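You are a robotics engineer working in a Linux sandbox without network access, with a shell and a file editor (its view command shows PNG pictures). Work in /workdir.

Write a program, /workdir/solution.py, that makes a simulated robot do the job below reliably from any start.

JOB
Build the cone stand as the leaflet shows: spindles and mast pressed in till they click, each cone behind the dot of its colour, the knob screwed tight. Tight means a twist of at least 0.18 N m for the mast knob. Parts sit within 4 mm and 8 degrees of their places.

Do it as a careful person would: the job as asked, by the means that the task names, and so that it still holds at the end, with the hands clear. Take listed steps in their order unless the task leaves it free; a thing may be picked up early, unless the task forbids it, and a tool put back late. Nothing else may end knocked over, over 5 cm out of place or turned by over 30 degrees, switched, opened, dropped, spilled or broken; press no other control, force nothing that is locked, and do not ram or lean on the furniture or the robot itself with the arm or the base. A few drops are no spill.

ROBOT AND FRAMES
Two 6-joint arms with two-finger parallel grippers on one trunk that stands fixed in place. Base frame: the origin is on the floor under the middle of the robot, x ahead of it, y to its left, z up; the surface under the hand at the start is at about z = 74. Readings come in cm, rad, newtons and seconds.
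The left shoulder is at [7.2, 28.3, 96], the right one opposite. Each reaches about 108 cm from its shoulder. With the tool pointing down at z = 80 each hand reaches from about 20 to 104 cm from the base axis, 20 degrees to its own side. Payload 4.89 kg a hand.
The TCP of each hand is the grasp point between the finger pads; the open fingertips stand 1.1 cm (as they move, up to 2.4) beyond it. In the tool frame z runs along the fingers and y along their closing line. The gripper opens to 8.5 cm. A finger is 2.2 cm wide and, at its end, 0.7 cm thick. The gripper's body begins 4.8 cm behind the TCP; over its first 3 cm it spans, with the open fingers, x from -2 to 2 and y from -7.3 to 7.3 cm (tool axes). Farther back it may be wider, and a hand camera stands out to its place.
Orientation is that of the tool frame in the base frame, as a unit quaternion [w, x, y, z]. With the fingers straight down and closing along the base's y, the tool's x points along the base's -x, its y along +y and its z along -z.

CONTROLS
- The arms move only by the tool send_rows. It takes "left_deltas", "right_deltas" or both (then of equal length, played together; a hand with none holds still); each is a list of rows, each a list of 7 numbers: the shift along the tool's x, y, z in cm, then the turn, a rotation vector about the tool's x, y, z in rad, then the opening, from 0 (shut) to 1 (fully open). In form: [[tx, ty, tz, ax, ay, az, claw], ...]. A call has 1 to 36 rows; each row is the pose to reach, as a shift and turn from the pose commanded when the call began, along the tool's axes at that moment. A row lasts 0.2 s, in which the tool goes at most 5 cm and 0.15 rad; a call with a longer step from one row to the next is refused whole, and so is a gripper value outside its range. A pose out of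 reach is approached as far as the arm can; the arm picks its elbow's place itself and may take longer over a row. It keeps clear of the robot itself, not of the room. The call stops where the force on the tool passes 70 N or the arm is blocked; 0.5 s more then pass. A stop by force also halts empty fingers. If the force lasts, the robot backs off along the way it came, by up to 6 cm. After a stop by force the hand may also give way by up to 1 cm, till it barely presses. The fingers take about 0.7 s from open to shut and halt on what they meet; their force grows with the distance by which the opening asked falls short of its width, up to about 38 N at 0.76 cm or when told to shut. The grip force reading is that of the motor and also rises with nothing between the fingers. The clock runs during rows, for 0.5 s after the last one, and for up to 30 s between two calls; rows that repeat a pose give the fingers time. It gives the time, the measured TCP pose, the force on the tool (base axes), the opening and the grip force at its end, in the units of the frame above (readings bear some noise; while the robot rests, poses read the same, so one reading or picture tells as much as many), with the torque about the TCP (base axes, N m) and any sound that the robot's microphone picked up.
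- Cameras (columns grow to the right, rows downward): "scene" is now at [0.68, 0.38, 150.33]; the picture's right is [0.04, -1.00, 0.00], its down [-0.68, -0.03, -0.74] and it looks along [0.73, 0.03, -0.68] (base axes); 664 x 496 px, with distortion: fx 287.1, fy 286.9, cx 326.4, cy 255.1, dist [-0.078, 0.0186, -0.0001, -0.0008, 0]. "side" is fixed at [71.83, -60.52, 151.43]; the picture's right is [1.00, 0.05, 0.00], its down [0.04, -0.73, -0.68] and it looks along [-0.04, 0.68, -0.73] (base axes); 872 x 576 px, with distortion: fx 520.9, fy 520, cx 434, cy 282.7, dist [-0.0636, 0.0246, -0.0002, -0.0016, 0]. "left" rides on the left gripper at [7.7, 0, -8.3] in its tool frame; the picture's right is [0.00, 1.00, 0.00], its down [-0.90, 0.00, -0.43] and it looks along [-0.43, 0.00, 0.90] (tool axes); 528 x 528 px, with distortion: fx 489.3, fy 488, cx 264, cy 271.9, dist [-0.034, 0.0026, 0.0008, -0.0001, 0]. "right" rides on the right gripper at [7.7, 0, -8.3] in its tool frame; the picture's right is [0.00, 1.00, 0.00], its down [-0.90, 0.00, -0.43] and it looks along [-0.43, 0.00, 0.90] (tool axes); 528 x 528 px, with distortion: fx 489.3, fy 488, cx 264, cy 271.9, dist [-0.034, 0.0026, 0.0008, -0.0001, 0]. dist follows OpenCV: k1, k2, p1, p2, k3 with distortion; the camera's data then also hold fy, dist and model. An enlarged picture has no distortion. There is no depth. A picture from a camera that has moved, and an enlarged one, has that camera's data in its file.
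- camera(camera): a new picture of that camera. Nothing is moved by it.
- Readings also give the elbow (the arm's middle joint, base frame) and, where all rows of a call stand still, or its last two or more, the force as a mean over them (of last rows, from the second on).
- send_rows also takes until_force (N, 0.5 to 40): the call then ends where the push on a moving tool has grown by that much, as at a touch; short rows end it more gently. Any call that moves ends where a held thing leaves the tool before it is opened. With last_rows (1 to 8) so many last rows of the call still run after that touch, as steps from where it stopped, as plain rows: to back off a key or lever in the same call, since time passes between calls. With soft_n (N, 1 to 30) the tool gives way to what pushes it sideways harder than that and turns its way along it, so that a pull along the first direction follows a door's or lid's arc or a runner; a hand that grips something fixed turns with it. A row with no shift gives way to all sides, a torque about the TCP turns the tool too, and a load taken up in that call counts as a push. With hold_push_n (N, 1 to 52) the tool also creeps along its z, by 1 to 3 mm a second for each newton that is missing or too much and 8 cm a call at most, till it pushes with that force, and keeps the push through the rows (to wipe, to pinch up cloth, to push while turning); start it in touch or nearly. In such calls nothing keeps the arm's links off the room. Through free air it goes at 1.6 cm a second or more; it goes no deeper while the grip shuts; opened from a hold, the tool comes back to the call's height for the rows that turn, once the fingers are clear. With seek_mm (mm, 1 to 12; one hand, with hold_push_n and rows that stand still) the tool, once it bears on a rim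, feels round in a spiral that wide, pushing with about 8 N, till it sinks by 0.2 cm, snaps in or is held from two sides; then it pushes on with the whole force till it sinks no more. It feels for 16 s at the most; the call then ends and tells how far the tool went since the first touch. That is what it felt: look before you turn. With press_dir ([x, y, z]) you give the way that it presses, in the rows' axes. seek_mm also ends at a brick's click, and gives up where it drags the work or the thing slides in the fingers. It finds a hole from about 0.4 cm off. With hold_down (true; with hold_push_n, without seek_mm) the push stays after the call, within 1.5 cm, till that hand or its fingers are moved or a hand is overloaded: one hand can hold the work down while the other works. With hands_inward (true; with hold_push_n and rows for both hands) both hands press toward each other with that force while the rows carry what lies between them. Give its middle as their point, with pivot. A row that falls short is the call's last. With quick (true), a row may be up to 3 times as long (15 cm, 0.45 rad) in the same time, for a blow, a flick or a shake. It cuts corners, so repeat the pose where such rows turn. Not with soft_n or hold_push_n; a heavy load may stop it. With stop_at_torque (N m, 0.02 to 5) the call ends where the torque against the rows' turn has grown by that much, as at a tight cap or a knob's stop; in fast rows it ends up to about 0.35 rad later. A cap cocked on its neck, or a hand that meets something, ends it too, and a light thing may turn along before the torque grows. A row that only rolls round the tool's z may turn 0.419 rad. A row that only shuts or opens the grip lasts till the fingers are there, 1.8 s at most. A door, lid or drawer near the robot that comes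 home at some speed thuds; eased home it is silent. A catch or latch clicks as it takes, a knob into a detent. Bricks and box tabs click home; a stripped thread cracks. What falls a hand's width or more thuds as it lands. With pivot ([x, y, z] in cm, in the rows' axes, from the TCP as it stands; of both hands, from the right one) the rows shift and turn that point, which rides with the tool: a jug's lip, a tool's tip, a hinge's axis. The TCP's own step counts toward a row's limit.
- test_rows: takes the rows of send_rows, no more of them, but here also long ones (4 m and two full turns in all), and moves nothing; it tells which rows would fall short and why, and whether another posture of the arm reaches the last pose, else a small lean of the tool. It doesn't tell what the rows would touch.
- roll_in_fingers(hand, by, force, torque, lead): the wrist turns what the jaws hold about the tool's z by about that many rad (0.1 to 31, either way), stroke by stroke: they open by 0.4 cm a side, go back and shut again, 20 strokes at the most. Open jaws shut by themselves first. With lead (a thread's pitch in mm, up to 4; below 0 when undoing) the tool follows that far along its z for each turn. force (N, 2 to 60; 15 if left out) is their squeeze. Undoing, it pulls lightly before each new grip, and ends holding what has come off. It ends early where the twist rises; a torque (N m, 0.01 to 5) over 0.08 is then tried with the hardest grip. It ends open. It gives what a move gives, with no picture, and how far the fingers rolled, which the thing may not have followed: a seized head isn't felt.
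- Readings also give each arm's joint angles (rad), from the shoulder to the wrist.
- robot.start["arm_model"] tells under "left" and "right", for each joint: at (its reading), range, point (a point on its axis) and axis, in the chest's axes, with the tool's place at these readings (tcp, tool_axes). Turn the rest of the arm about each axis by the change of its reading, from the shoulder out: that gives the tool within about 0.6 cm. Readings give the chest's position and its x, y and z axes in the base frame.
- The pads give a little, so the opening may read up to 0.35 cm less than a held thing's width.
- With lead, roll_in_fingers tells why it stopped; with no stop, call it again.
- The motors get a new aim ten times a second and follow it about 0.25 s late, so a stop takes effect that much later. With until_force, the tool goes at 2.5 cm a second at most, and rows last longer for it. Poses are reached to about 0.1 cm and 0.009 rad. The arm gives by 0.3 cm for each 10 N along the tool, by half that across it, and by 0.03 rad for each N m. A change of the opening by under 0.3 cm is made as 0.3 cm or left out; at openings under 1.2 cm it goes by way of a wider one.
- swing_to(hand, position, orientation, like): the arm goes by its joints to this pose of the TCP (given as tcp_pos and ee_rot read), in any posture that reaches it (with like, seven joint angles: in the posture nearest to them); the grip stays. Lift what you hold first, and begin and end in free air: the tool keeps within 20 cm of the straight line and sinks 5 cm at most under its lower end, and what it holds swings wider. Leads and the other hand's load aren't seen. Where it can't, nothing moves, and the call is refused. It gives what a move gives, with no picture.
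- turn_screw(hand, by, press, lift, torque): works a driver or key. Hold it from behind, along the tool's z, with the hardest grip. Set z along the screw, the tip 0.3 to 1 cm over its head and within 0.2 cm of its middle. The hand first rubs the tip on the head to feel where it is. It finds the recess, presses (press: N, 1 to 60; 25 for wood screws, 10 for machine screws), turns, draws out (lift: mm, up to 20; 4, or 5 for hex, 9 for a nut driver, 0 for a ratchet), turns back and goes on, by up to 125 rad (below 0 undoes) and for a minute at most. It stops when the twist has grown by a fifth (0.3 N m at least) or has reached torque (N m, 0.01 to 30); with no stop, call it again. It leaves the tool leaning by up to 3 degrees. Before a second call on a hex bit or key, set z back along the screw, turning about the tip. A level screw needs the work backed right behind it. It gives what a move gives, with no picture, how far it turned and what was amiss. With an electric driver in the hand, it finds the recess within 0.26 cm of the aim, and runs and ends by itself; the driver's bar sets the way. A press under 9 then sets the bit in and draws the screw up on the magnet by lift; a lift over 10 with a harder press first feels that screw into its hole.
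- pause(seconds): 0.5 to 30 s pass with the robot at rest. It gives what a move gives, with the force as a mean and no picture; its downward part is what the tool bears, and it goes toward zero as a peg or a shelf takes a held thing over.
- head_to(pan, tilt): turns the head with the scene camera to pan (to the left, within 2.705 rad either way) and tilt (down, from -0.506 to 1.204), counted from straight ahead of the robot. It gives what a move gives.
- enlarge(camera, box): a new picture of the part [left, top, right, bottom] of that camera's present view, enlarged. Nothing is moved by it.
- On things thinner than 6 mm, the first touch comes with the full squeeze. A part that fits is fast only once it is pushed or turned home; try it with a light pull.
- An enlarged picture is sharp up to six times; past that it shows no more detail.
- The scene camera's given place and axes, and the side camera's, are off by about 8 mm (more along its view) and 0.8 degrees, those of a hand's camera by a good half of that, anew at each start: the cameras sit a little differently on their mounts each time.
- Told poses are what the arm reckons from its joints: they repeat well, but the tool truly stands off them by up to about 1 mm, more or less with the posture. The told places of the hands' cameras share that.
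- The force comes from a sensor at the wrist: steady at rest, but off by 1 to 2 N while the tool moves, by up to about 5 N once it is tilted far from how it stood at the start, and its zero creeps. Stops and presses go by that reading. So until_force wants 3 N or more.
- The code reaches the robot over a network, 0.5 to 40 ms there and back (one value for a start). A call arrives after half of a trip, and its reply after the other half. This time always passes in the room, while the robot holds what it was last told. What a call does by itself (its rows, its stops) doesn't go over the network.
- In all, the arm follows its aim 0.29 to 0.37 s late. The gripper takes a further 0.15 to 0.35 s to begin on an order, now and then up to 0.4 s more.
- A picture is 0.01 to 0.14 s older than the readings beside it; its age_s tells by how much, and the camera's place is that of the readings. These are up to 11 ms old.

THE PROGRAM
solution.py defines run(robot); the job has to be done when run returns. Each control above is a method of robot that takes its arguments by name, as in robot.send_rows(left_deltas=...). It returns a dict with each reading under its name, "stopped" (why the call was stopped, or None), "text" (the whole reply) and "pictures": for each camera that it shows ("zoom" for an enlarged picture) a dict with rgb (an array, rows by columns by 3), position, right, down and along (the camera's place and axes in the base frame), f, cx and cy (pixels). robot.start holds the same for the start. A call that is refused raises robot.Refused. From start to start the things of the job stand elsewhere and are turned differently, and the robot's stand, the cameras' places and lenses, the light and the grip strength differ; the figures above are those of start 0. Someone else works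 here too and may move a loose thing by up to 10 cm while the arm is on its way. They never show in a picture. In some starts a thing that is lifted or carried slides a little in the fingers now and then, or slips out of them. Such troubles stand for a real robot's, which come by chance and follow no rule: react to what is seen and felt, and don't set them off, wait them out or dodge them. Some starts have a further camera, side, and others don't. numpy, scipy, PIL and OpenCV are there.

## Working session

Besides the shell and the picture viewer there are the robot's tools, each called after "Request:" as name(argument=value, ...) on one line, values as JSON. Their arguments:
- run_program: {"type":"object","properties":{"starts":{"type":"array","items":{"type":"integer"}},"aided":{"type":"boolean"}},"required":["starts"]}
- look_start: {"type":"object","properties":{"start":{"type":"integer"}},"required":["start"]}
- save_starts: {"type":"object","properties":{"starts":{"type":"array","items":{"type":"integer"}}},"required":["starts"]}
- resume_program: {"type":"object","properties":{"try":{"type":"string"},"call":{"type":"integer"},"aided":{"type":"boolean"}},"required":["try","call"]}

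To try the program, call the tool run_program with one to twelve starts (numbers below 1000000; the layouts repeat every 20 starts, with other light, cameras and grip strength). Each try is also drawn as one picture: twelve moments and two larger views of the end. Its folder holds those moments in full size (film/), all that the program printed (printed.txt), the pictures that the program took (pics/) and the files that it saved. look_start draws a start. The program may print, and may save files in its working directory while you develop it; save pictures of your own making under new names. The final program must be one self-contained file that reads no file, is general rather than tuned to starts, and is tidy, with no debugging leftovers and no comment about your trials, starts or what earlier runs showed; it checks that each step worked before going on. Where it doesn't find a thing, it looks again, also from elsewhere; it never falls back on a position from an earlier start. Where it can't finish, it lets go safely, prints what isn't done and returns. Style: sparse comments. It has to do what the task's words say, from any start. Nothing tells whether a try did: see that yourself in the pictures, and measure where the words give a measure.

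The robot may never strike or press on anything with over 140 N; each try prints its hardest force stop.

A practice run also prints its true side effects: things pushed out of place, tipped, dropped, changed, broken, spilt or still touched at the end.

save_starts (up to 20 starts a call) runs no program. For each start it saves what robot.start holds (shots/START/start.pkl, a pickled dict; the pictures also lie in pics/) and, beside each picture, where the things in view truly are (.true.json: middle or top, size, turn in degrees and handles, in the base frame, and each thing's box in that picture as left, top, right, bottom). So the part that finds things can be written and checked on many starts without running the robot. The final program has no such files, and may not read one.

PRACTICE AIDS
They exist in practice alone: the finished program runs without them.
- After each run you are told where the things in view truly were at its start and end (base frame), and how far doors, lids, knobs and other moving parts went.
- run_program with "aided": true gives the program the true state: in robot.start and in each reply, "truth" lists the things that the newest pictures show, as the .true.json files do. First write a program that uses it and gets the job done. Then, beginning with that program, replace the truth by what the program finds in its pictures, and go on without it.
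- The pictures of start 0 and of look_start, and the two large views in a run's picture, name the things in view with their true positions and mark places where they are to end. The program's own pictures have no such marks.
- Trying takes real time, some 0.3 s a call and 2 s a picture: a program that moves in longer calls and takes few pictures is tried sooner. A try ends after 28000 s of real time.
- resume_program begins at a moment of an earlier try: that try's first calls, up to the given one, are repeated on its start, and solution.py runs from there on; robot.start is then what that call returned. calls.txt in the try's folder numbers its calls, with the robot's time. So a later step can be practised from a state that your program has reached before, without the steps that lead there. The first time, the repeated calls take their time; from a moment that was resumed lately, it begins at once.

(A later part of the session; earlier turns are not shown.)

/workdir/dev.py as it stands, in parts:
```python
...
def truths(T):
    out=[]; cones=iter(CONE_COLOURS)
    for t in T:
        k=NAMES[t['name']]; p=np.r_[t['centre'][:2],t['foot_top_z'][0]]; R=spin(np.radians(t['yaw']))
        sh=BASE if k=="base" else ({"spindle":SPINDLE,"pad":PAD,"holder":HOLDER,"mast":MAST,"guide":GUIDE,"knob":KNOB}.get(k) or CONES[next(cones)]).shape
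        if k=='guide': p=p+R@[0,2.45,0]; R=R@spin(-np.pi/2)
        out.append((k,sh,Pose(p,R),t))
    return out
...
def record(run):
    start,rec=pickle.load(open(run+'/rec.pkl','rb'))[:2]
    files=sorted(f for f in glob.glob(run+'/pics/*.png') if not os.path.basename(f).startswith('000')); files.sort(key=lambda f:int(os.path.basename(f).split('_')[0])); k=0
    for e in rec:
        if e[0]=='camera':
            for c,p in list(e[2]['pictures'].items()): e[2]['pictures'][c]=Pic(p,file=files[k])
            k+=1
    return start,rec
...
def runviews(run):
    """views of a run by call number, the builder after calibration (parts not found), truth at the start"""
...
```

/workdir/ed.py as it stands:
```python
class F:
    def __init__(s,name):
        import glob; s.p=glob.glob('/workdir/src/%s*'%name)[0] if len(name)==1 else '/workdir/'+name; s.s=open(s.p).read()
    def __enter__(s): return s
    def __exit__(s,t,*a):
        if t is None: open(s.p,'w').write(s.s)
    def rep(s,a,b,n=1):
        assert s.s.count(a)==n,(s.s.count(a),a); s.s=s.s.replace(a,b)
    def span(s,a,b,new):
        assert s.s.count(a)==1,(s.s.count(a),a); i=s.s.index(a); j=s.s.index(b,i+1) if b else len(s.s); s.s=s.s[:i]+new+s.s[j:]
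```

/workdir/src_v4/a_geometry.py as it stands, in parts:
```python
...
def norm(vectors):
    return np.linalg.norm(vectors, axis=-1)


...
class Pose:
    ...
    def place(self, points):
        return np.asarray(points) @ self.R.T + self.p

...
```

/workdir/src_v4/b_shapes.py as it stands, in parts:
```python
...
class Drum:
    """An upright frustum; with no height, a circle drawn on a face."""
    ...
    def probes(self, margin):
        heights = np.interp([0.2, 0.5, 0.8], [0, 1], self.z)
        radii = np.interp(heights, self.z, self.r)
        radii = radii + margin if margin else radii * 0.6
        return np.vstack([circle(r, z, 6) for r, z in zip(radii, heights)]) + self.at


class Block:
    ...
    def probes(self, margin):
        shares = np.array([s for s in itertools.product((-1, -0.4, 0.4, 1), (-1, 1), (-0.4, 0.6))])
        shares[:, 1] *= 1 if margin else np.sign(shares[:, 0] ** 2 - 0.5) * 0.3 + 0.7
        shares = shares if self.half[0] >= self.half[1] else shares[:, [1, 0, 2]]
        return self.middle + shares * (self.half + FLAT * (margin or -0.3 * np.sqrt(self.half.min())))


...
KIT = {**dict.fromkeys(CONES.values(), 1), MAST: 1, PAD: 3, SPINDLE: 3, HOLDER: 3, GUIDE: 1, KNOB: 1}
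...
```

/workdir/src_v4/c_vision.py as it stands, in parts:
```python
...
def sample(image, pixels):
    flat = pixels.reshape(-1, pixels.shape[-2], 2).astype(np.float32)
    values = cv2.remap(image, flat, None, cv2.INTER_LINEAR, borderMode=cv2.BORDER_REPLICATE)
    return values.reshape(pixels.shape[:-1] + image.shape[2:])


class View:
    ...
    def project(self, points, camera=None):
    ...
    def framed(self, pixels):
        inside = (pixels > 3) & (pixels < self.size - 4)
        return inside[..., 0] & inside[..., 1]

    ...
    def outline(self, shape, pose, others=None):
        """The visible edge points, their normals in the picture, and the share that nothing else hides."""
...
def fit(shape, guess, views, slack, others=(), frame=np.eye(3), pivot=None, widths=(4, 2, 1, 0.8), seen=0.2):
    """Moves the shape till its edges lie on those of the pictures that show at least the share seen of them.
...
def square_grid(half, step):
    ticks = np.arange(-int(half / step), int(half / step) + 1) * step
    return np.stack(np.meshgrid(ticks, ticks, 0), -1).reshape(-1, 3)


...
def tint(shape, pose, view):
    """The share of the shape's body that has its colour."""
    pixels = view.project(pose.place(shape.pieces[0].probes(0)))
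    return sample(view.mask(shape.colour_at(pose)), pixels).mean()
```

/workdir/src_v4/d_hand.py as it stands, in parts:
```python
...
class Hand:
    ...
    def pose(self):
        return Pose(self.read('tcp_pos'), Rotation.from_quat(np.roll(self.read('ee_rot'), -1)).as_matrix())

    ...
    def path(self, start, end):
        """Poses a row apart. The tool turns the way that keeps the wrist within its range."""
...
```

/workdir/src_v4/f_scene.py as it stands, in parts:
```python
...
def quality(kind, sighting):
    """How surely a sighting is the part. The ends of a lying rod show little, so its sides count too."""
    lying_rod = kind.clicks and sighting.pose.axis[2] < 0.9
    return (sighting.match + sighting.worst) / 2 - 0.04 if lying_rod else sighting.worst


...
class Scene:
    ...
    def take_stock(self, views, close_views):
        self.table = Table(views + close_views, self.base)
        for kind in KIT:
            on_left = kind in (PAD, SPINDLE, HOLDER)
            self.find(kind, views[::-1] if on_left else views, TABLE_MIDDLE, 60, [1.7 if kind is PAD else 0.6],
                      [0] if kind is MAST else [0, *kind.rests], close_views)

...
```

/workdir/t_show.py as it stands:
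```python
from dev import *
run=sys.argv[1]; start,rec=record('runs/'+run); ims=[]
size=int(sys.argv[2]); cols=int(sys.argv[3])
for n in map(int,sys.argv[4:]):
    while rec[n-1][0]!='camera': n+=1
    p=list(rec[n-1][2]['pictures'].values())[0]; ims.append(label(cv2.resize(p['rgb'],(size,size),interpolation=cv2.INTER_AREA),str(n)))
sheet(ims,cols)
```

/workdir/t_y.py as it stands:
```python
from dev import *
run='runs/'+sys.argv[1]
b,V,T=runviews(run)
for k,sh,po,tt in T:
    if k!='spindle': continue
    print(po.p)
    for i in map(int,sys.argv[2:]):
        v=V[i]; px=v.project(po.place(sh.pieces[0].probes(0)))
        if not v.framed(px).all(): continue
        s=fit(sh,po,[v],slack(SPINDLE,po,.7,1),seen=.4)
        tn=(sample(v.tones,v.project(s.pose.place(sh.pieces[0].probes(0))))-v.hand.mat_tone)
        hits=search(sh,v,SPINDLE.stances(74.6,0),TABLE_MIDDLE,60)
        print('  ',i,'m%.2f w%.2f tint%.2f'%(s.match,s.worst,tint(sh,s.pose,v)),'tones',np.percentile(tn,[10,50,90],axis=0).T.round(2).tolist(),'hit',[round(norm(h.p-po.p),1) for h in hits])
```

```bash
cd /workdir; cat > t_tint.py <<'E'
from dev import *
import collections
D=collections.defaultdict(list)
for run in sorted(glob.glob('runs/02[2-9]*')):
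    if not os.path.exists(run+'/rec.pkl'): continue
    b,V,T=runviews(run); T=truths(record(run)[0]['truth']) if len(record(run)[0].get('truth') or [])==16 else T
    bodies=[(sh,po) for k,sh,po,tt in T]
    for n,(k,sh,po,tt) in enumerate(T):
        if k=='base' or tt['tilt']>20: continue
        others=bodies[:n]+bodies[n+1:]; row=[]
        for v in b.views:
            if v.outline(sh,po,others)[2]<.8: continue
            s=fit(sh,po,[v],[.3,.3,.3,.001,.001,.05],others,seen=.4)
            if s.match<.3: continue
            tn=sample(v.tones,v.project(s.pose.place(sh.pieces[0].probes(0))))-v.hand.mat_tone
            row.append((tint(sh,s.pose,v),tn))
        D[sh.colour+' '+k].append((run,row))
    w=[]
    for v in b.views:
        pad=[po for k,sh,po,tt in T if k=='pad']; p=(pad[0].p+pad[1].p)/2+[0,3.5,-.8]
        px=v.project(p+square_grid(.5,.25))
        if v.framed(px).all(): w.append(np.median(sample(v.tones,px)-v.hand.mat_tone,0))
    print(run,'wood',np.round(w,2).tolist(),flush=True)
pickle.dump(D,open('v/tints.pkl','wb'))
for k,L in D.items():
    best=np.array([max([t for t,_ in row],default=-1) for _,row in L]); allt=np.vstack([tn for _,row in L for _,tn in row])
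    print(k,len(L),'best tint lowest',np.sort(best)[:8].round(2),'tones 2/10/50/90/98',np.percentile(allt,[2,10,50,90,98],axis=0).T.round(2).tolist())
E
python3 t_tint.py
```

```text
runs/022_start0 wood [[0.4099999964237213, -0.009999999776482582, 0.550000011920929], [0.41999998688697815, -0.019999999552965164, 0.49000000953674316]]
runs/022_start5 wood [[0.41999998688697815, -0.03999999910593033, 0.5299999713897705], [0.3100000023841858, 0.03999999910593033, -1.0700000524520874], [0.4000000059604645, -0.019999999552965164, 0.5299999713897705], [0.4000000059604645, -0.009999999776482582, 0.5199999809265137]]
runs/023_start12 wood [[0.4300000071525574, -0.029999999329447746, 0.5199999809265137], [0.4300000071525574, -0.029999999329447746, 0.4699999988079071], [0.4099999964237213, 0.0, 0.6100000143051147], [0.41999998688697815, -0.019999999552965164, 0.5299999713897705]]
runs/023_start14 wood [[0.41999998688697815, -0.029999999329447746, 0.5299999713897705], [0.41999998688697815, -0.03999999910593033, 0.5400000214576721], [0.4099999964237213, -0.009999999776482582, 0.550000011920929], [0.4099999964237213, -0.009999999776482582, 0.5400000214576721]]
runs/023_start15 wood [[0.3400000035762787, -0.019999999552965164, 0.5], [0.2800000011920929, -0.009999999776482582, 0.5400000214576721]]
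runs/023_start17 wood [[0.3700000047683716, -0.019999999552965164, 0.49000000953674316], [0.3799999952316284, -0.019999999552965164, 0.4399999976158142], [0.3400000035762787, 0.10999999940395355, -0.2199999988079071], [0.3400000035762787, -0.0, 0.5400000214576721]]
runs/024_start1 wood [[0.4000000059604645, -0.029999999329447746, 0.49000000953674316], [0.4099999964237213, -0.029999999329447746, 0.5], [0.38999998569488525, -0.0, 0.5299999713897705], [0.36000001430511475, -0.019999999552965164, 0.5600000023841858]]
runs/024_start15 wood [[0.3400000035762787, -0.019999999552965164, 0.5], [0.2800000011920929, -0.009999999776482582, 0.5400000214576721]]
runs/024_start17 wood [[0.3700000047683716, -0.019999999552965164, 0.49000000953674316], [0.3799999952316284, -0.019999999552965164, 0.4399999976158142], [0.3499999940395355, 0.10999999940395355, -0.2199999988079071], [0.3400000035762787, -0.0, 0.5400000214576721]]
runs/024_start19 wood [[0.4300000071525574, -0.029999999329447746, 0.5299999713897705], [0.4300000071525574, -0.029999999329447746, 0.5699999928474426], [0.33000001311302185, 0.11999999731779099, -0.1899999976158142]]
runs/025_start42 wood [[0.41999998688697815, -0.029999999329447746, 0.5099999904632568], [0.41999998688697815, -0.029999999329447746, 0.4699999988079071], [0.4000000059604645, 0.0, 0.5199999809265137], [0.4000000059604645, -0.009999999776482582, 0.5099999904632568]]
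runs/025_start43 wood [[0.3499999940395355, -0.009999999776482582, 0.5099999904632568], [0.3499999940395355, -0.009999999776482582, 0.49000000953674316], [0.3499999940395355, 0.10999999940395355, -0.8100000023841858], [0.30000001192092896, 0.009999999776482582, 0.5699999928474426]]
runs/025_start48 wood [[0.41999998688697815, -0.029999999329447746, 0.41999998688697815], [0.4099999964237213, -0.029999999329447746, 0.5600000023841858], [0.38999998569488525, 0.0, 0.6100000143051147], [0.4099999964237213, -0.019999999552965164, 0.6000000238418579]]
runs/025_start51 wood [[0.4000000059604645, -0.009999999776482582, 0.5400000214576721], [0.4000000059604645, -0.019999999552965164, 0.5], [0.33000001311302185, 0.1599999964237213, -0.38999998569488525]]
runs/025_start53 wood [[0.4000000059604645, -0.029999999329447746, 0.5199999809265137], [0.4000000059604645, -0.019999999552965164, 0.5699999928474426]]
runs/026_start44 wood [[0.41999998688697815, -0.029999999329447746, 0.49000000953674316], [0.41999998688697815, -0.029999999329447746, 0.41999998688697815], [0.4099999964237213, -0.009999999776482582, 0.5199999809265137], [0.41999998688697815, -0.009999999776482582, 0.3799999952316284]]
runs/026_start46 wood [[0.38999998569488525, -0.029999999329447746, 0.5099999904632568], [0.41999998688697815, -0.029999999329447746, 0.41999998688697815], [0.3199999928474426, 0.07000000029802322, -0.7900000214576721], [0.4000000059604645, 0.0, 0.5]]
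runs/026_start47 wood [[0.3799999952316284, -0.029999999329447746, 0.49000000953674316], [0.3799999952316284, -0.019999999552965164, 0.49000000953674316], [0.36000001430511475, 0.009999999776482582, 0.5099999904632568]]
runs/026_start49 wood [[0.4300000071525574, -0.029999999329447746, 0.4399999976158142], [0.41999998688697815, -0.019999999552965164, 0.5], [0.41999998688697815, -0.009999999776482582, 0.46000000834465027]]
runs/026_start50 wood [[0.4300000071525574, -0.029999999329447746, 0.4099999964237213], [0.41999998688697815, -0.019999999552965164, 0.44999998807907104]]
runs/026_start56 wood [[0.4300000071525574, -0.03999999910593033, 0.46000000834465027], [0.41999998688697815, -0.019999999552965164, 0.38999998569488525]]
black pad 63 best tint lowest [1. 1. 1. 1. 1. 1. 1. 1.] tones 2/10/50/90/98 [[0.32, 0.32, 0.34, 0.35, 0.35], [0.17, 0.17, 0.18, 0.2, 0.2], [-0.65, -0.58, -0.48, -0.32, -0.26]]
grey holder 60 best tint lowest [0.79 0.89 0.89 0.89 0.9  0.91 0.91 0.93] tones 2/10/50/90/98 [[0.2, 0.25, 0.31, 0.37, 0.43], [0.05, 0.1, 0.17, 0.2, 0.22], [-1.48, -0.92, -0.23, 0.25, 0.37]]
red cone 21 best tint lowest [0.83 0.89 0.89 0.89 0.89 0.89 0.89 0.89] tones 2/10/50/90/98 [[0.31, 0.4, 1.16, 1.34, 1.42], [-0.05, 0.0, 0.1, 0.2, 0.24], [-0.91, -0.81, -0.47, 0.14, 0.67]]
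yellow cone 21 best tint lowest [0.84 0.86 0.87 0.89 0.89 0.89 0.89 0.89] tones 2/10/50/90/98 [[0.34, 0.42, 0.53, 0.59, 0.62], [-0.98, -0.93, -0.75, -0.08, 0.06], [-0.77, -0.5, -0.19, 0.3, 0.57]]
blue cone 21 best tint lowest [0.61 0.72 0.75 0.78 0.78 0.79 0.8  0.83] tones 2/10/50/90/98 [[-0.16, -0.11, 0.07, 0.34, 0.43], [-0.07, 0.06, 0.56, 0.64, 0.67], [-0.86, -0.72, -0.29, 0.32, 0.7]]
teal guide 21 best tint lowest [0.77 0.82 0.82 0.83 0.83 0.84 0.85 0.86] tones 2/10/50/90/98 [[-0.48, -0.44, -0.34, -0.06, 0.15], [0.0, 0.1, 0.17, 0.18, 0.19], [-0.64, -0.13, 0.07, 0.19, 0.28]]
white spindle 63 best tint lowest [0.33 0.34 0.45 0.53 0.54 0.56 0.63 0.67] tones 2/10/50/90/98 [[0.29, 0.31, 0.35, 0.37, 0.39], [-0.01, 0.03, 0.08, 0.11, 0.14], [-0.14, 0.01, 0.28, 0.51, 0.64]]
metal mast 21 best tint lowest [-1.   -1.   -1.    0.94  1.    1.    1.    1.  ] tones 2/10/50/90/98 [[0.3, 0.41, 0.45, 0.47, 0.48], [-0.11, -0.1, -0.08, -0.05, -0.02], [-0.06, 0.1, 0.19, 0.26, 0.3]]
black knob 21 best tint lowest [1. 1. 1. 1. 1. 1. 1. 1.] tones 2/10/50/90/98 [[0.33, 0.34, 0.35, 0.36, 0.39], [0.12, 0.16, 0.18, 0.19, 0.2], [-0.86, -0.57, -0.4, -0.25, -0.16]]
```

```bash
cd /workdir; python3 - <<'E'
from ed import F
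with F('b') as f:
    f.rep("Drum(0, 1.2, 0.4, rims=()), colour='white'),","Drum(0, 1.2, 0.4, rims=()), colour='metal'),")
    f.rep('"""Polished metal mirrors what is round it while it stands, and the ceiling when it lies."""','"""A shiny rod takes the colour of what is round it while it stands, and of the ceiling when it lies."""')
E
cat > t_stock.py <<'E'
from dev import *
for run in sys.argv[1:]:
    if not os.path.exists(run+'/rec.pkl'): continue
    b,V,T=runviews(run); t=time.time(); s=record(run)[0].get('truth') or []
    if len(s)==16: T=truths(s)
    b.scene.take_stock(b.views,b.close); sc=b.scene
    print(run[5:],' | '.join('%s %s'%(kind.name[:6],' '.join('-' if p.pose is None else '%.1f'%min([norm((p.middle-tt['centre'])[:2]) for _,sh,po,tt in T if sh is kind.shape],default=99) for p in sc.parts if p.kind is kind)) for kind in KIT),'%.0fs'%(time.time()-t),flush=True)
E
(python3 t_stock.py runs/022* runs/023_start1[24] runs/024* runs/02[01]*_start10 runs/019* > v/s1.txt &  python3 t_stock.py runs/025* runs/026* > v/s2.txt; wait); cat v/s1.txt v/s2.txt
```

```text
022_start0 red co 0.0 | yellow 0.1 | blue c 0.1 | mast 0.1 | felt p 0.1 0.1 0.1 | spindl 0.1 0.0 0.0 | cone h 0.0 0.1 0.0 | thread 0.1 | knob 0.0 10s
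022_start5 red co 0.1 | yellow 0.3 | blue c 0.1 | mast 0.1 | felt p 0.1 0.3 0.1 | spindl 0.3 0.4 0.3 | cone h 0.3 0.4 0.1 | thread 0.1 | knob 0.1 23s
023_start12 red co 0.1 | yellow 0.1 | blue c 0.1 | mast 0.1 | felt p 0.1 0.1 0.1 | spindl 0.1 0.1 0.1 | cone h 0.1 0.1 0.1 | thread 0.1 | knob 0.0 36s
023_start14 red co 0.0 | yellow 0.0 | blue c 0.0 | mast 0.0 | felt p 0.0 0.0 0.1 | spindl 0.0 0.1 0.0 | cone h 0.1 0.1 0.1 | thread 0.0 | knob 0.1 10s
024_start1 red co 0.1 | yellow 0.0 | blue c 0.1 | mast 0.0 | felt p 0.1 0.1 0.1 | spindl 0.1 0.1 0.1 | cone h 0.0 0.0 0.0 | thread 0.1 | knob 0.1 10s
024_start15 red co 0.2 | yellow 0.3 | blue c 0.2 | mast 0.2 | felt p 0.2 0.2 0.2 | spindl 0.3 0.2 0.1 | cone h 0.2 0.3 0.2 | thread 0.1 | knob 0.2 24s
024_start17 red co 0.0 | yellow 0.0 | blue c 0.1 | mast 0.1 | felt p 0.1 0.0 0.1 | spindl 0.1 0.1 0.1 | cone h 0.1 0.1 0.1 | thread 0.1 | knob 0.1 10s
024_start19 red co 0.2 | yellow 0.3 | blue c 0.2 | mast 0.1 | felt p 0.3 0.2 0.3 | spindl 0.2 0.2 0.2 | cone h 0.1 0.2 0.1 | thread 0.1 | knob 0.1 22s
020_start10 red co 0.0 | yellow 0.0 | blue c 0.1 | mast 0.1 | felt p 0.0 0.1 0.1 | spindl 0.0 0.0 0.0 | cone h 0.1 0.1 0.2 | thread 0.1 | knob 0.3 27s
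025_start42 red co 0.1 | yellow 0.1 | blue c 0.1 | mast 0.1 | felt p 0.0 0.0 0.0 | spindl 0.1 0.1 0.0 | cone h 0.1 0.1 0.0 | thread 0.1 | knob 0.1 9s
025_start43 red co 0.1 | yellow 0.1 | blue c 0.2 | mast 0.1 | felt p 0.1 0.2 0.1 | spindl 0.0 0.1 0.0 | cone h 0.2 0.2 0.1 | thread 0.1 | knob 0.1 10s
025_start48 red co 0.1 | yellow 0.2 | blue c 0.1 | mast 0.1 | felt p 0.2 0.1 0.2 | spindl 0.2 0.1 0.2 | cone h 0.1 0.1 0.1 | thread 0.1 | knob 0.2 19s
025_start51 red co 0.1 | yellow 0.2 | blue c 0.1 | mast 0.3 | felt p 0.1 0.1 0.1 | spindl 0.1 0.1 0.2 | cone h 0.1 0.1 0.0 | thread 0.1 | knob 0.1 23s
025_start53 red co 0.2 | yellow 0.2 | blue c 0.1 | mast 0.7 | felt p 0.1 0.1 0.1 | spindl 0.1 0.3 74.5 | cone h 0.1 0.2 0.0 | thread 0.0 | knob 0.1 33s
026_start44 red co 0.1 | yellow 0.1 | blue c 0.1 | mast 0.0 | felt p 0.1 0.1 0.1 | spindl 0.0 0.0 0.1 | cone h 0.1 0.1 0.1 | thread 0.0 | knob 0.1 9s
026_start46 red co 0.0 | yellow 0.1 | blue c 0.1 | mast 0.1 | felt p 0.1 0.1 0.1 | spindl 0.0 0.1 0.5 | cone h 0.1 0.1 0.1 | thread 0.0 | knob 0.1 9s
026_start47 red co 0.0 | yellow 0.1 | blue c 0.0 | mast 0.7 | felt p 0.1 0.2 0.1 | spindl 0.1 0.0 0.0 | cone h 0.1 0.1 0.1 | thread 0.0 | knob 0.1 10s
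026_start49 red co 0.1 | yellow 0.1 | blue c 0.0 | mast 0.0 | felt p 0.0 0.0 0.1 | spindl 0.1 0.1 0.1 | cone h 0.1 0.1 0.1 | thread 0.0 | knob 0.0 10s
026_start50 red co 0.1 | yellow 0.2 | blue c 0.1 | mast 0.7 | felt p 0.2 0.2 0.2 | spindl 0.3 0.0 75.2 | cone h 0.1 0.1 0.2 | thread 0.1 | knob 0.2 24s
026_start56 red co 0.2 | yellow 0.3 | blue c 0.1 | mast 0.1 | felt p 0.3 0.2 0.2 | spindl 0.5 72.3 0.2 | cone h 0.2 0.4 0.3 | thread 0.1 | knob 0.0 31sTraceback (most recent call last):
  File "/workdir/t_stock.py", line 4, in <module>
    b,V,T=runviews(run); t=time.time(); s=record(run)[0].get('truth') or []
          ~~~~~~~~^^^^^
  File "/workdir/dev.py", line 67, in runviews
    b.survey()
    ~~~~~~~~^^
  File "/workdir/src/g_builder.py", line 75, in survey
    hand.rise(self.high)
    ~~~~~~~~~^^^^^^^^^^^
  File "/workdir/src/d_hand.py", line 140, in rise
    self.go(self.pose.at_height(z))
    ~~~~~~~^^^^^^^^^^^^^^^^^^^^^^^^
  File "/workdir/src/d_hand.py", line 122, in go
    raise Trouble(f'the {self.side} hand was stopped: {self.reply["stopped"]}')
dev.Trouble: the left hand was stopped: stopped in row 1 (left hand): the held thing left the tool; the commanded pose is now the measured one
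```

```bash
cd /workdir; python3 - <<'E'
from ed import F
with F('b') as f:
    f.rep("Drum(0, 1.2, 0.4, rims=()), colour='metal'),","Drum(0, 1.2, 0.4, rims=()), colour='white'),")
    f.rep('"""A shiny rod takes the colour of what is round it while it stands, and of the ceiling when it lies."""','"""Polished metal mirrors what is round it while it stands, and the ceiling when it lies."""')
with F('f') as f:
    f.rep('''                if quality(kind, rough) < 0.15 or tint(shape, rough.pose, view) < 0.4:
''','''                edges = quality(kind, rough)
                if edges < 0.15 or tint(shape, rough.pose, view) < np.clip(0.65 - edges, 0.1, 0.4):
''')
    f.rep("found.append(((quality(kind, rough) + 2 * quality(kind, fine)) / 3","found.append(((edges + 2 * quality(kind, fine)) / 3")
E
(python3 t_stock.py runs/022* runs/023_start1[24] runs/024* runs/020*_start10 > v/s1.txt &  python3 t_stock.py runs/025* runs/026* > v/s2.txt; wait); cat v/s1.txt v/s2.txt; cat t_hunt.py
```

```text
022_start0 red co 0.0 | yellow 0.1 | blue c 0.1 | mast 0.1 | felt p 0.1 0.1 0.1 | spindl 0.1 0.0 0.0 | cone h 0.0 0.1 0.0 | thread 0.1 | knob 0.0 9s
022_start5 red co 0.1 | yellow 0.3 | blue c 0.1 | mast 0.1 | felt p 0.1 0.3 0.1 | spindl 0.3 0.4 0.3 | cone h 0.3 0.4 0.1 | thread 0.1 | knob 0.1 22s
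023_start12 red co 0.1 | yellow 0.1 | blue c 0.1 | mast 0.1 | felt p 0.1 0.1 0.1 | spindl 0.1 0.1 0.1 | cone h 0.1 0.1 0.1 | thread 0.1 | knob 0.0 36s
023_start14 red co 0.0 | yellow 0.0 | blue c 0.0 | mast 0.0 | felt p 0.0 0.0 0.1 | spindl 0.0 0.1 0.0 | cone h 0.1 0.1 0.1 | thread 0.0 | knob 0.1 9s
024_start1 red co 0.1 | yellow 0.0 | blue c 0.1 | mast 0.0 | felt p 0.1 0.1 0.1 | spindl 0.1 0.1 0.1 | cone h 0.0 0.0 0.0 | thread 0.1 | knob 0.1 9s
024_start15 red co 0.2 | yellow 0.3 | blue c 0.2 | mast 0.2 | felt p 0.2 0.2 0.2 | spindl 0.3 0.2 0.1 | cone h 0.2 0.3 0.2 | thread 0.1 | knob 0.2 23s
024_start17 red co 0.0 | yellow 0.0 | blue c 0.1 | mast 0.1 | felt p 0.1 0.0 0.1 | spindl 0.1 0.1 0.1 | cone h 0.1 0.1 0.1 | thread 0.1 | knob 0.1 9s
024_start19 red co 0.2 | yellow 0.3 | blue c 0.2 | mast 0.1 | felt p 0.3 0.2 0.3 | spindl 0.2 0.2 0.2 | cone h 0.1 0.2 0.1 | thread 0.1 | knob 0.1 19s
020_start10 red co 0.0 | yellow 0.0 | blue c 0.1 | mast 0.1 | felt p 0.0 0.1 0.1 | spindl 0.0 0.0 0.0 | cone h 0.1 0.1 0.2 | thread 0.1 | knob 0.3 26s
025_start42 red co 0.1 | yellow 0.1 | blue c 0.1 | mast 0.1 | felt p 0.0 0.0 0.0 | spindl 0.1 0.1 0.0 | cone h 0.1 0.1 0.0 | thread 0.1 | knob 0.1 8s
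025_start43 red co 0.1 | yellow 0.1 | blue c 0.2 | mast 0.1 | felt p 0.1 0.2 0.1 | spindl 0.0 0.1 0.0 | cone h 0.2 0.2 0.1 | thread 0.1 | knob 0.1 10s
025_start48 red co 0.1 | yellow 0.2 | blue c 0.1 | mast 0.1 | felt p 0.2 0.1 0.2 | spindl 0.2 0.1 0.2 | cone h 0.1 0.1 0.1 | thread 0.1 | knob 0.2 20s
025_start51 red co 0.1 | yellow 0.2 | blue c 0.1 | mast 0.3 | felt p 0.1 0.1 0.1 | spindl 0.1 0.1 0.2 | cone h 0.1 0.1 0.0 | thread 0.1 | knob 0.1 22s
025_start53 red co 0.2 | yellow 0.2 | blue c 0.1 | mast 0.7 | felt p 0.1 0.1 0.1 | spindl 0.1 0.3 - | cone h 0.1 0.2 0.0 | thread 0.0 | knob 0.1 36s
026_start44 red co 0.1 | yellow 0.1 | blue c 0.1 | mast 0.0 | felt p 0.1 0.1 0.1 | spindl 0.0 0.0 0.1 | cone h 0.1 0.1 0.1 | thread 0.0 | knob 0.1 10s
026_start46 red co 0.0 | yellow 0.1 | blue c 0.1 | mast 0.1 | felt p 0.1 0.1 0.1 | spindl 0.0 0.1 0.5 | cone h 0.1 0.1 0.1 | thread 0.0 | knob 0.1 9s
026_start47 red co 0.0 | yellow 0.1 | blue c 0.0 | mast 0.7 | felt p 0.1 0.2 0.1 | spindl 0.1 0.0 0.0 | cone h 0.1 0.1 0.1 | thread 0.0 | knob 0.1 9s
026_start49 red co 0.1 | yellow 0.1 | blue c 0.0 | mast 0.0 | felt p 0.0 0.0 0.1 | spindl 0.1 0.1 0.1 | cone h 0.1 0.1 0.1 | thread 0.0 | knob 0.0 9s
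026_start50 red co 0.1 | yellow 0.2 | blue c 0.1 | mast 0.7 | felt p 0.2 0.2 0.2 | spindl 0.3 0.0 0.1 | cone h 0.1 0.1 0.2 | thread 0.1 | knob 0.2 35s
026_start56 red co 0.2 | yellow 0.3 | blue c 0.1 | mast 0.1 | felt p 0.3 0.2 0.2 | spindl 0.5 0.2 0.5 | cone h 0.2 0.4 0.3 | thread 0.1 | knob 0.0 29s
from dev import *
import dev
_s=open('/workdir/src/f_scene.py').read(); _k="                if self.could_rest(kind, fine.pose, relief):\n"; assert _k in _s
exec(_s.replace(_k,"                DBG(kind,view,rough,fine,self.could_rest(kind, fine.pose, relief))\n"+_k),dev.__dict__); Scene=dev.Scene
TN={'cone holder':HOLDER,'square mast':MAST,'mast knob':KNOB,'spindle':SPINDLE,'felt pad':PAD,'thread guide':GUIDE}
def scene_at(run,calls,kind,cache={}):
    """scene from the truth of the given views; parts of this kind that are not upright or are near `lost` have no pose"""
    if run not in cache: cache[run]=runviews('runs/'+run)
    b,V,T0=cache[run]; sc=Scene(); sc.table=b.scene.table; sc.set_base(b.scene.base); sc.first_views=b.views+b.close
    views=[V[n] for n in calls]; things=[]
    for v in views[::-1]:
        for t in v.truth:
            if not any(u['name']==t['name'] and norm(np.array(u['centre'])-t['centre'])<.5 for u in things): things.append(t)
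    true=[]; cones=list(CONES.values())
    for t in things:
        if t['name']=='cone stand base': continue
        k=TN.get(t['name']) or next(c for c in sorted(cones,key=lambda c:-max(tint(c.shape,Pose(np.array(t['centre'])-4.2*UP),v) for v in views)))
        p=np.r_[t['centre'][:2],t['foot_top_z'][0]]; R=spin(np.radians(t['yaw']))
        if k is GUIDE: p=p+R@[0,2.45,0]; R=R@spin(-np.pi/2)
        off=sc.base.local(p); seated=t['tilt']<5 and min(norm(off[:2]-h) for h in HOLES+[SOCKET])<.5
        if k is kind and not seated and (t['tilt']>3 or KIT[k]==1 or not any(norm(np.array(u[3]['centre'])-t['centre'])<.5 for u in T0)): true.append(t); continue
        if t['tilt']>5 and not(k is PAD and t['tilt']>175): continue
        if sc.missing(k):
            part=sc.missing(k)[0]; part.pose=Pose(p,R)
            if seated: part.seat=sc.base.inverse()@part.pose
    for part in sc.missing(kind)[max(1,len(true)):]: part.pose=Pose([0,0,0])
    return sc,views,true
CASES=[('020_start10',(515,517),MAST),('020_start6',(436,438),MAST),('020_start6',(445,447),MAST),('020_start6',(569,571),GUIDE),('020_start6',(569,571),SPINDLE),('020_start10',(515,517),SPINDLE),('020_start10',(84,86),SPINDLE),('020_start6',(96,98),SPINDLE),
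 ('020_start10',(875,877),GUIDE),('020_start10',(1004,1006),KNOB),('020_start10',(1004,1006),GUIDE),('020_start10',(84,86),PAD),('020_start6',(96,98),PAD)]
if __name__=='__main__':
    import dev; ims=[]
    for k in list(map(int,sys.argv[1:])) or range(len(CASES)):
        run,calls,kind=CASES[k]; sc,views,true=scene_at(run,calls,kind); t=time.time(); out=[]
        if not true: print(k,'no truth'); continue
        c=np.array(true[0]['centre']); parts=sc.missing(kind)
        def DBG(kind,view,rough,fine,ok):
            m=fine.pose.place(kind.shape.middle); d=min(norm(m-u['centre']) for u in true)
            sco=(quality(kind,rough)+2*quality(kind,fine))/3-sc.handicap(kind,fine)
            out.append((sco,'%s s%.2f r%.2f/%.2f f%.2f/%.2f n%d d%.1f ax%.2f'%('T' if d<1.9 else 'F',sco,rough.match,rough.worst,fine.match,fine.worst,len(fine.matches),d,fine.pose.axis[2]),ok))
        dev.DBG=DBG
        sc.find(kind,views,c+[3,2,0],22,[.6],[0,*kind.rests])
        print(k,run,kind.name,'tilt',[u['tilt'] for u in true],[p.pose and round(float(min(norm(p.middle-u['centre']) for u in true)),2) for p in parts],'%.0fs'%(time.time()-t))
        out.sort(reverse=True); print('     ',*[o[1]+'!'*(not o[2]) for o in out if o[1][0]=='T'][:1],'|',*[o[1] for o in out if o[1][0]=='F' and o[2]][:2],sep='  ',flush=True)
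        ims+=[label(draw(v,[(p.shape,p.pose) for p in parts if p.pose],c,11,300),str(k)) for v in views]
    sheet(ims,4,'/workdir/v/%s.png'%os.environ.get('OUT','a'))
```

```bash
cd /workdir; ./lg 025_start53 "find \('spindle|hunt" 330 | head -5; grep ' cam ' runs/025_start53/log.txt | head -6 | tr '\n' ';'; sed -i 's/^for k,sh,po,tt in T:/s=record(run)[0].get("truth") or []\nT=truths(s) if len(s)==16 else T\nfor k,sh,po,tt in T:/' t_y.py; python3 t_y.py 025_start53 $(grep ' cam ' runs/025_start53/log.txt | head -6 | awk '{print $1}'); python3 t_show.py 025_start53 500 3 $(grep ' cam ' runs/025_start53/log.txt | head -6 | awk '{print $1}')
```

```text
 38 65.7 find ('spindle', ['[62.77 38.85 74.55] ax[0 0. 1.] yaw-0 ERR[-0.04 -0.05 0.05] tilt0 yaw-89.0', '[79.58 39.09 74.7 ] ax[ 0. 0 1.] yaw0 ERR[-0.23 -0.21 0.2 ] tilt0 yaw-89.0', 'None'])
 44 112.4 find ('spindle', ['[62.77 38.85 74.55] ax[0 0. 1.] yaw-0 ERR[-0.04 -0.05 0.05] tilt0 yaw-89.0', '[79.58 39.09 74.7 ] ax[ 0. 0 1.] yaw0 ERR[-0.23 -0.21 0.2 ] tilt0 yaw-89.0', '[71.14 38.97 74.48] ax[0. 0. 1.] yaw-0 ERR[-0.16 -0.13 -0.02] tilt0 yaw-89.0'])
 44 112.4 hunt ok
  5   7.6   cam right 0;  7   9.9   cam right 1; 10  16.1   cam left 2; 12  18.4   cam left 3; 14  21.3   cam left 4; 16  23.7   cam left 5;[62.8 38.9 74.5]
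   10 m0.68 w0.58 tint1.00 tones [[0.32, 0.34, 0.35], [0.07, 0.1, 0.11], [0.54, 0.61, 0.66]] hit [np.float64(0.1), np.float64(8.4), np.float64(16.8), np.float64(21.3), np.float64(9.5), np.float64(28.5)]
   12 m0.43 w0.30 tint1.00 tones [[0.32, 0.34, 0.37], [0.06, 0.08, 0.1], [0.38, 0.48, 0.61]] hit [np.float64(16.7), np.float64(8.3), np.float64(0.2), np.float64(28.2), np.float64(37.0), np.float64(41.1)]
[71.3 39.1 74.5]
   10 m0.39 w0.37 tint1.00 tones [[0.33, 0.35, 0.37], [0.07, 0.08, 0.1], [0.41, 0.51, 0.63]] hit [np.float64(8.6), np.float64(0.1), np.float64(8.3), np.float64(22.6), np.float64(6.2), np.float64(21.2)]
   12 m0.36 w0.25 tint1.00 tones [[0.34, 0.35, 0.37], [0.05, 0.07, 0.1], [0.34, 0.43, 0.6]] hit [np.float64(8.2), np.float64(0.4), np.float64(8.6), np.float64(20.9), np.float64(30.9), np.float64(36.6)]
[79.8 39.3 74.5]
   10 m0.38 w0.31 tint1.00 tones [[0.34, 0.35, 0.37], [0.06, 0.07, 0.1], [0.35, 0.47, 0.6]] hit [np.float64(17.1), np.float64(8.6), np.float64(0.3), np.float64(26.7), np.float64(11.5), np.float64(15.2)]
   12 m0.48 w0.43 tint0.99 tones [[0.32, 0.35, 0.36], [0.05, 0.07, 0.09], [0.34, 0.44, 0.59]] hit [np.float64(0.4), np.float64(8.8), np.float64(17.1), np.float64(15.1), np.float64(26.2), np.float64(33.8)]
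```

View /workdir/v/a.png

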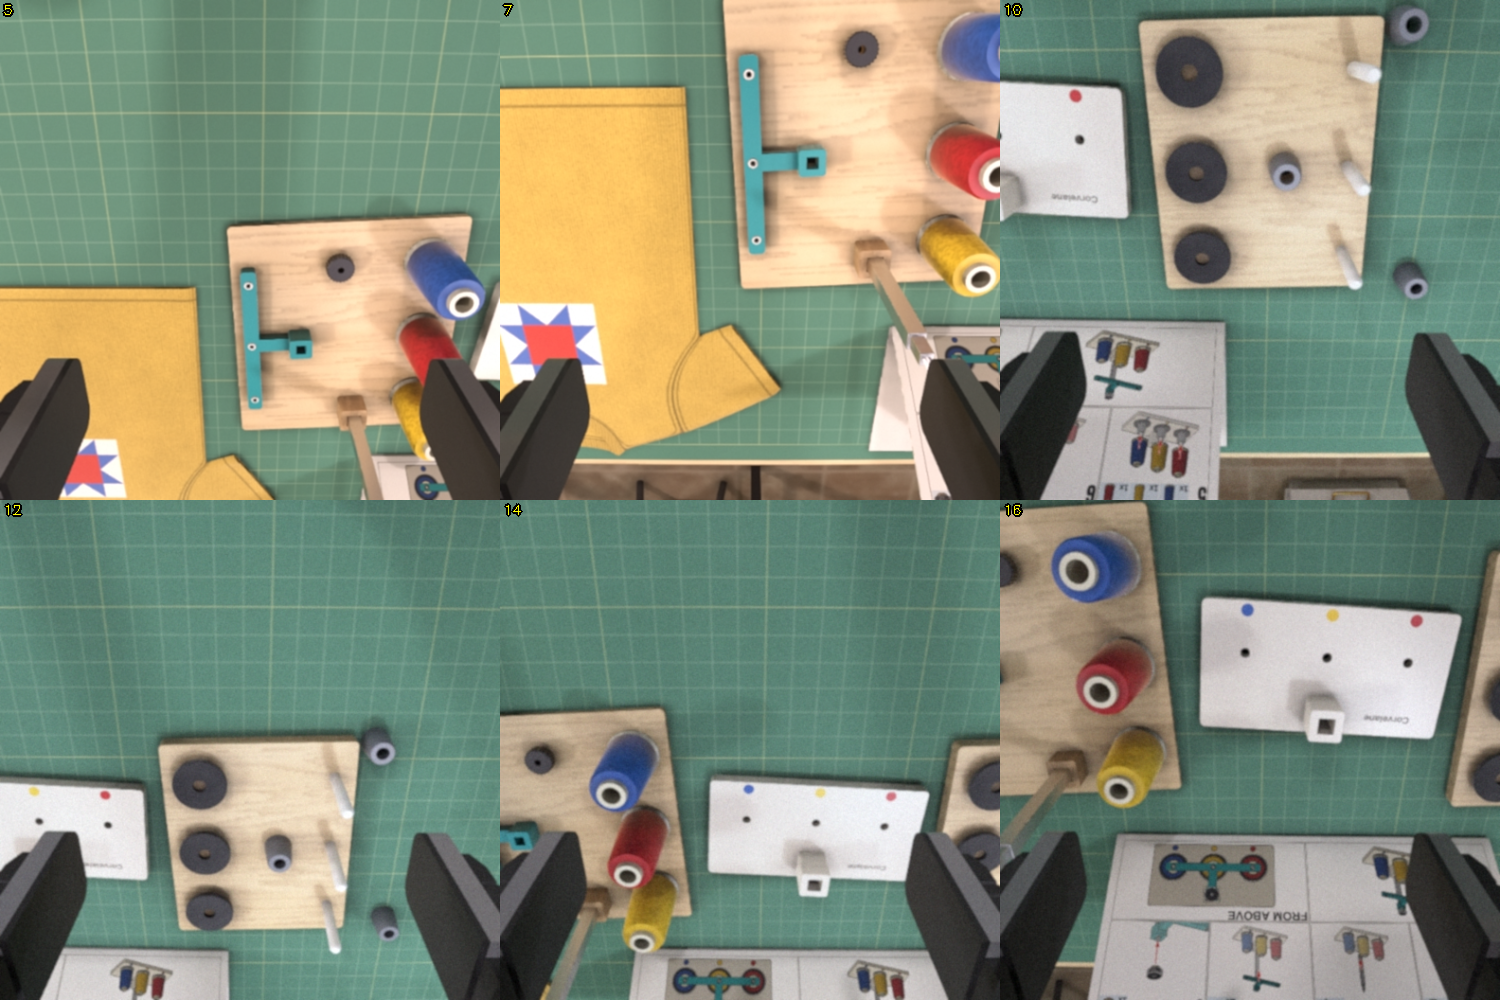

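```bash
cd /workdir; cat x_drop.py; for d in runs/02[0-6]*; do [ -f $d/log.txt ] && grep -B4 "!! advance Trouble the .* hand was stopped" $d/log.txt | grep -v "^--" | sed "s|^|${d#runs/} |" | grep -E "take hold|mv " | cut -c1-170; done | tail -50
```

```text
# ---- forced drops (development only)
DROP_KINDS, DROPPED = globals().get('DROP_KINDS', ['spindle', 'felt pad', 'cone holder', 'cone', 'mast', 'thread guide', 'knob']), []
RNG = [None, {}]
_go = Hand.go
def go(h, goal):
    if h.load:
        name = 'cone' if h.load.kind.name.endswith(' cone') else h.load.kind.name
        if RNG[0] is None: RNG[0] = np.random.default_rng(int(1000 * h.mat_tone[2]) + globals().get('SEED', 0))
        rng, plan = RNG
        if name not in plan: plan[name] = [h.load, rng.integers(3) if h.load.kind in (SPINDLE, PAD, HOLDER) or name == 'cone' else 0, rng.random() < .25]
        p = plan[name]
        if p[0] is not h.load: p[0], p[1] = h.load, p[1] - 1
        far = norm((goal.p - h.pose.p) * FLAT) > 3
        if name in DROP_KINDS and name not in DROPPED and p[1] <= 0 and (far or p[2]):
            DROPPED.append(name); poses = h.path(h.pose, goal); k = int(rng.uniform(.3 if p[2] else 0, 1) * len(poses)) + 1
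            o = h.opening; back = h.pose.inverse(); steps = [back @ q for q in poses[:k + 1] + poses[:k + 1][-1:] * 2]
            rows = [[*s.p, *rotvec(s.R), (o if i < k - 3 else min(h.width + 1.5, 8.5)) / 8.5] for i, s in enumerate(steps)]
            h.reply = h.robot.send_rows(**{h.side + '_deltas': [list(map(float, r)) for r in rows]})
            h.opening = min(h.grip.width + 1.5, 8.5); h.send(np.zeros((2, 6))); h.set_opening(o)
            log('DROP', name, pp(h.pose @ h.hold)); raise Trouble('forced drop')
    return _go(h, goal)
Hand.go = go
_fill = B.fill
def fill(s, places):
    try: _fill(s, places)
    except GiveUp as e: log('==== GAVE UP', e); print('GAVE UP', e); s.recover()
B.fill = fill
020_start10 303 632.2   mv l 6 [0.   0.   1.5  0.   0.   0.   0.84] until_force=5 -> [72.44 21.58 78.48] F [-0.5  0.4 -0.6] Tz 0.0 w 7.13
020_start10 304 633.6   mv l 1 [0.   0.   0.   0.   0.   0.   0.61] -> [72.44 21.57 78.52] F [-0.8  0.5  1. ] Tz 0.0 w 5.25
020_start10 304 633.6 take hold [0.02 0.   1.96] ax[-0.  0. -1.] yaw180 w5.25 (0.2s)
020_start10 305 634.5   mv l 5 [ 0.    0.   -9.09  0.    0.   -0.    0.61] -> [72.38 21.57 84.62] F [-0.9  0.6 -0.8] Tz -0.02 w 5.15 stopped in row 3 (left hand): the hel
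020_start10 448 871.3   mv r 8 [-0.01  0.01  3.72  0.    0.    0.    0.76] until_force=5 -> [ 64.57 -20.02  82.67] F [-0.5 -0.1  0.4] Tz 0.04 w 6.53
020_start10 449 873.4   mv r 1 [0. 0. 0. 0. 0. 0. 0.] -> [ 64.56 -20.02  82.68] F [-0.4  0.1  0.4] Tz 0.04 w 4.75
020_start10 449 873.4 take hold [-0.01 -0.    7.75] ax[ 0.  0. -1.] yaw180 w4.75 (0.2s)
020_start10 450 874.8   mv r 6 [  0.02   0.   -10.65   0.    -0.     0.     0.  ] -> [ 64.51 -19.97  93.32] F [ 0.5 -0.5 -0.7] Tz 0.03 w 3.63 stopped in row 6 (right hand
020_start6 147 277.9   mv l 6 [ 0.   -0.    1.55  0.    0.    0.    0.84] until_force=5 -> [71.46 15.28 78.31] F [ 0.2 -0.7  0.8] Tz 0.02 w 7.12
020_start6 148 279.2   mv l 1 [0.   0.   0.   0.   0.   0.   0.61] -> [71.46 15.28 78.34] F [ 0.1 -0.6  0.5] Tz 0.02 w 4.81
020_start6 148 279.2 take hold [0.01 0.   1.86] ax[-0.  0. -1.] yaw180 w4.81 (0.2s)
020_start6 149 280.2   mv l 5 [-0.02  0.   -9.17  0.    0.   -0.    0.61] -> [71.45 15.28 84.47] F [-0.3  0.  -0.1] Tz -0.01 w 5.21 stopped in row 3 (left hand): the held
020_start6 163 301.5   mv l 6 [0.01 0.   1.46 0.   0.   0.   0.84] until_force=5 -> [71.49 15.34 78.36] F [ 0.3 -0.5  0.4] Tz 0.0 w 7.08
020_start6 164 302.8   mv l 1 [0.   0.   0.   0.   0.   0.   0.61] -> [71.49 15.34 78.37] F [ 0.1 -0.5  1.3] Tz -0.01 w 5.31
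020_start6 164 302.8 take hold [0.06 0.   1.91] ax[-0.01  0.   -1.  ] yaw180 w5.31 (0.2s)
020_start6 165 304.3   mv l 5 [-0.05 -0.01 -9.15 -0.    0.    0.    0.61] -> [71.47 15.36 87.5 ] F [-0.5 -0.1 -0.6] Tz -0.01 w 6.19 stopped in row 5 (left hand): the held
023_start15 400 772.6   mv l 9 [0.   0.   0.   0.   0.   0.   0.59] -> [66.6   6.09 78.21] F [ 0.7 -1.5  0.7] Tz 0.01 w 4.92
023_start15 401 773.5   mv l 2 [0.   0.   0.   0.   0.   0.   0.59] -> [66.6   6.1  78.21] F [ 0.7 -1.4  1.1] Tz 0.01 w 4.92
023_start15 401 773.5 take hold [-0.03  0.    2.03] ax[ 0.  0. -1.] yaw180 w4.92 (0.2s)
023_start15 402 774.6   mv l 5 [ 1.5   0.46 -9.54  0.   -0.   -0.    0.59] -> [66.56  6.12 85.48] F [ 1.1 -0.2 -0.4] Tz 0.0 w 5.16 stopped in row 3 (left hand): the held 
023_start15 478 950.5   mv l 9 [0.   0.   0.   0.   0.   0.   0.59] -> [66.61  6.1  78.32] F [ 1.  -1.8  0.6] Tz -0.02 w 5.16 stopped in row 9 (left hand): the held thing
023_start15 479 951.5   mv l 2 [0.   0.   0.   0.   0.   0.   0.59] -> [66.61  6.1  78.33] F [ 0.8 -1.4  0. ] Tz -0.02 w 5.12
023_start15 479 951.5 take hold [-0.04  0.    2.29] ax[ 0.  0. -1.] yaw180 w5.12 (0.2s)
023_start15 480 952.4   mv l 5 [ 0.56  0.97 -9.63  0.   -0.   -0.    0.59] -> [66.57  6.1  84.91] F [ 0.4 -0.3 -0.9] Tz -0.01 w 5.08 stopped in row 3 (left hand): the hel
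025_start51 211 476.0   mv l 1 [0. 0. 0. 0. 0. 0. 0.] -> [79.09 41.6  77.17] F [-0.5  0.1  0. ] Tz 0.03 w 2.81
025_start51 211 476.0 take hold [-0.07  0.    3.04] ax[ 0.  0. -1.] yaw180 w2.81 (0.2s)
025_start51 212 478.1   mv l 6 [  0.05  -0.02 -11.34  -0.    -0.    -0.     0.  ] -> [79.08 41.62 88.51] F [-0.1  0.1 -0.6] Tz -0.01 w 2.81
025_start51 213 480.6   mv l 22 [47.4   4.46  0.2  -0.01  0.    2.58  0.  ] -> [77.42 23.69 88.45] F [-0.3  0.2  0. ] Tz -0.01 w 0.0 stopped in row 8 (left hand): the hel
026_start44 142 253.0   mv l 9 [0.   0.   0.   0.   0.   0.   0.59] -> [82.37 16.42 78.  ] F [-0.3  0.   1.2] Tz 0.02 w 5.12
026_start44 143 254.0   mv l 2 [0.   0.   0.   0.   0.   0.   0.59] -> [82.37 16.42 78.  ] F [-0.2  0.   1.1] Tz 0.02 w 5.12
026_start44 143 254.0 take hold [-0.03  0.    1.5 ] ax[ 0.  0. -1.] yaw180 w5.12 (0.2s)
026_start44 144 255.5   mv l 5 [ 0.02 -0.02 -9.5  -0.   -0.   -0.    0.59] -> [82.34 16.42 87.49] F [-0.5 -0.1 -0.2] Tz 0.0 w 5.12 stopped in row 5 (left hand): the held 
026_start49  46  91.0   mv l 8 [-0.01 -0.01  3.29  0.    0.    0.    0.34] until_force=5 -> [68.93 35.34 82.59] F [1.4 0.4 0.4] Tz 0.01 w 2.83
026_start49  47  92.3   mv l 1 [0. 0. 0. 0. 0. 0. 0.] -> [68.93 35.34 82.59] F [1.3 0.4 0.5] Tz 0.01 w 1.2
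026_start49  47  92.3 take hold [-0.01 -0.    8.16] ax[ 0.  0. -1.] yaw180 w1.20 (0.2s)
026_start49  48  93.9   mv l 6 [  0.04   0.04 -11.08   0.    -0.     0.     0.  ] -> [68.89 35.35 93.68] F [ 1.1  0.  -0.3] Tz -0.01 w 0.0 stopped in row 6 (left hand): t
026_start56 263 552.9   mv r 1 [0. 0. 0. 0. 0. 0. 0.] -> [44.05 -1.06 77.12] F [ 1.  -0.3  3.5] Tz -0.02 w 2.88
026_start56 263 552.9 take hold [ 0.02 -0.    3.05] ax[ 0.  0. -1.] yaw180 w2.88 (0.2s)
026_start56 264 554.8   mv r 6 [  0.02   0.03 -11.37   0.    -0.     0.     0.  ] -> [44.03 -1.08 88.38] F [1.2 0.1 0. ] Tz -0.03 w 2.88
026_start56 265 556.3   mv r 9 [-15.12 -16.12  -0.19   0.     0.    -0.69   0.  ] -> [56.28 -4.75 88.55] F [0.2 0.  1. ] Tz 0.0 w 0.0 heard: thud stopped in row 5 (right 
026_start56 314 637.5   mv r 8 [-0.   -0.02  3.81  0.    0.    0.    0.76] until_force=5 -> [ 69.77 -19.08  82.51] F [ 1.  -0.5  0.7] Tz 0.01 w 6.44
026_start56 315 639.4   mv r 1 [0. 0. 0. 0. 0. 0. 0.] -> [ 69.77 -19.08  82.53] F [ 0.7 -0.6  0.6] Tz 0.01 w 4.68
026_start56 315 639.4 take hold [ 0.  -0.   7.7] ax[-0.  0. -1.] yaw180 w4.68 (0.2s)
026_start56 316 640.9   mv r 6 [ -0.     0.07 -10.62   0.     0.     0.     0.  ] -> [ 69.74 -19.08  93.14] F [ 1.6 -0.7 -0.1] Tz 0.0 w 3.56 stopped in row 6 (right hand)
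```

```bash
cd /workdir; cat mk.py; printf 'CAP = 2600\nSEED = 1\n' > x_cfg.py; cat x_cfg.py x_drop.py > x_all.py; python3 mk.py add=x_all.py
```

```text
import glob,sys
s=''.join(open(f).read() for f in sorted(glob.glob('/workdir/src/*.py')))
if 'final' not in sys.argv:
    s+=open('/workdir/devtail.py').read()
    for a in sys.argv[1:]:
        if a.startswith('only='): s+='\n_st=B.fill\nB.fill=lambda s,p: _st(s,p) if p[0][0] in (%s,) else None\n'%a[5:]
        if a.startswith('add='): s+=open('/workdir/'+a[4:]).read()
open('/workdir/solution.py','w').write(s); compile(s,'solution.py','exec'); print(s.count('\n'),'lines')
1789 lines
```

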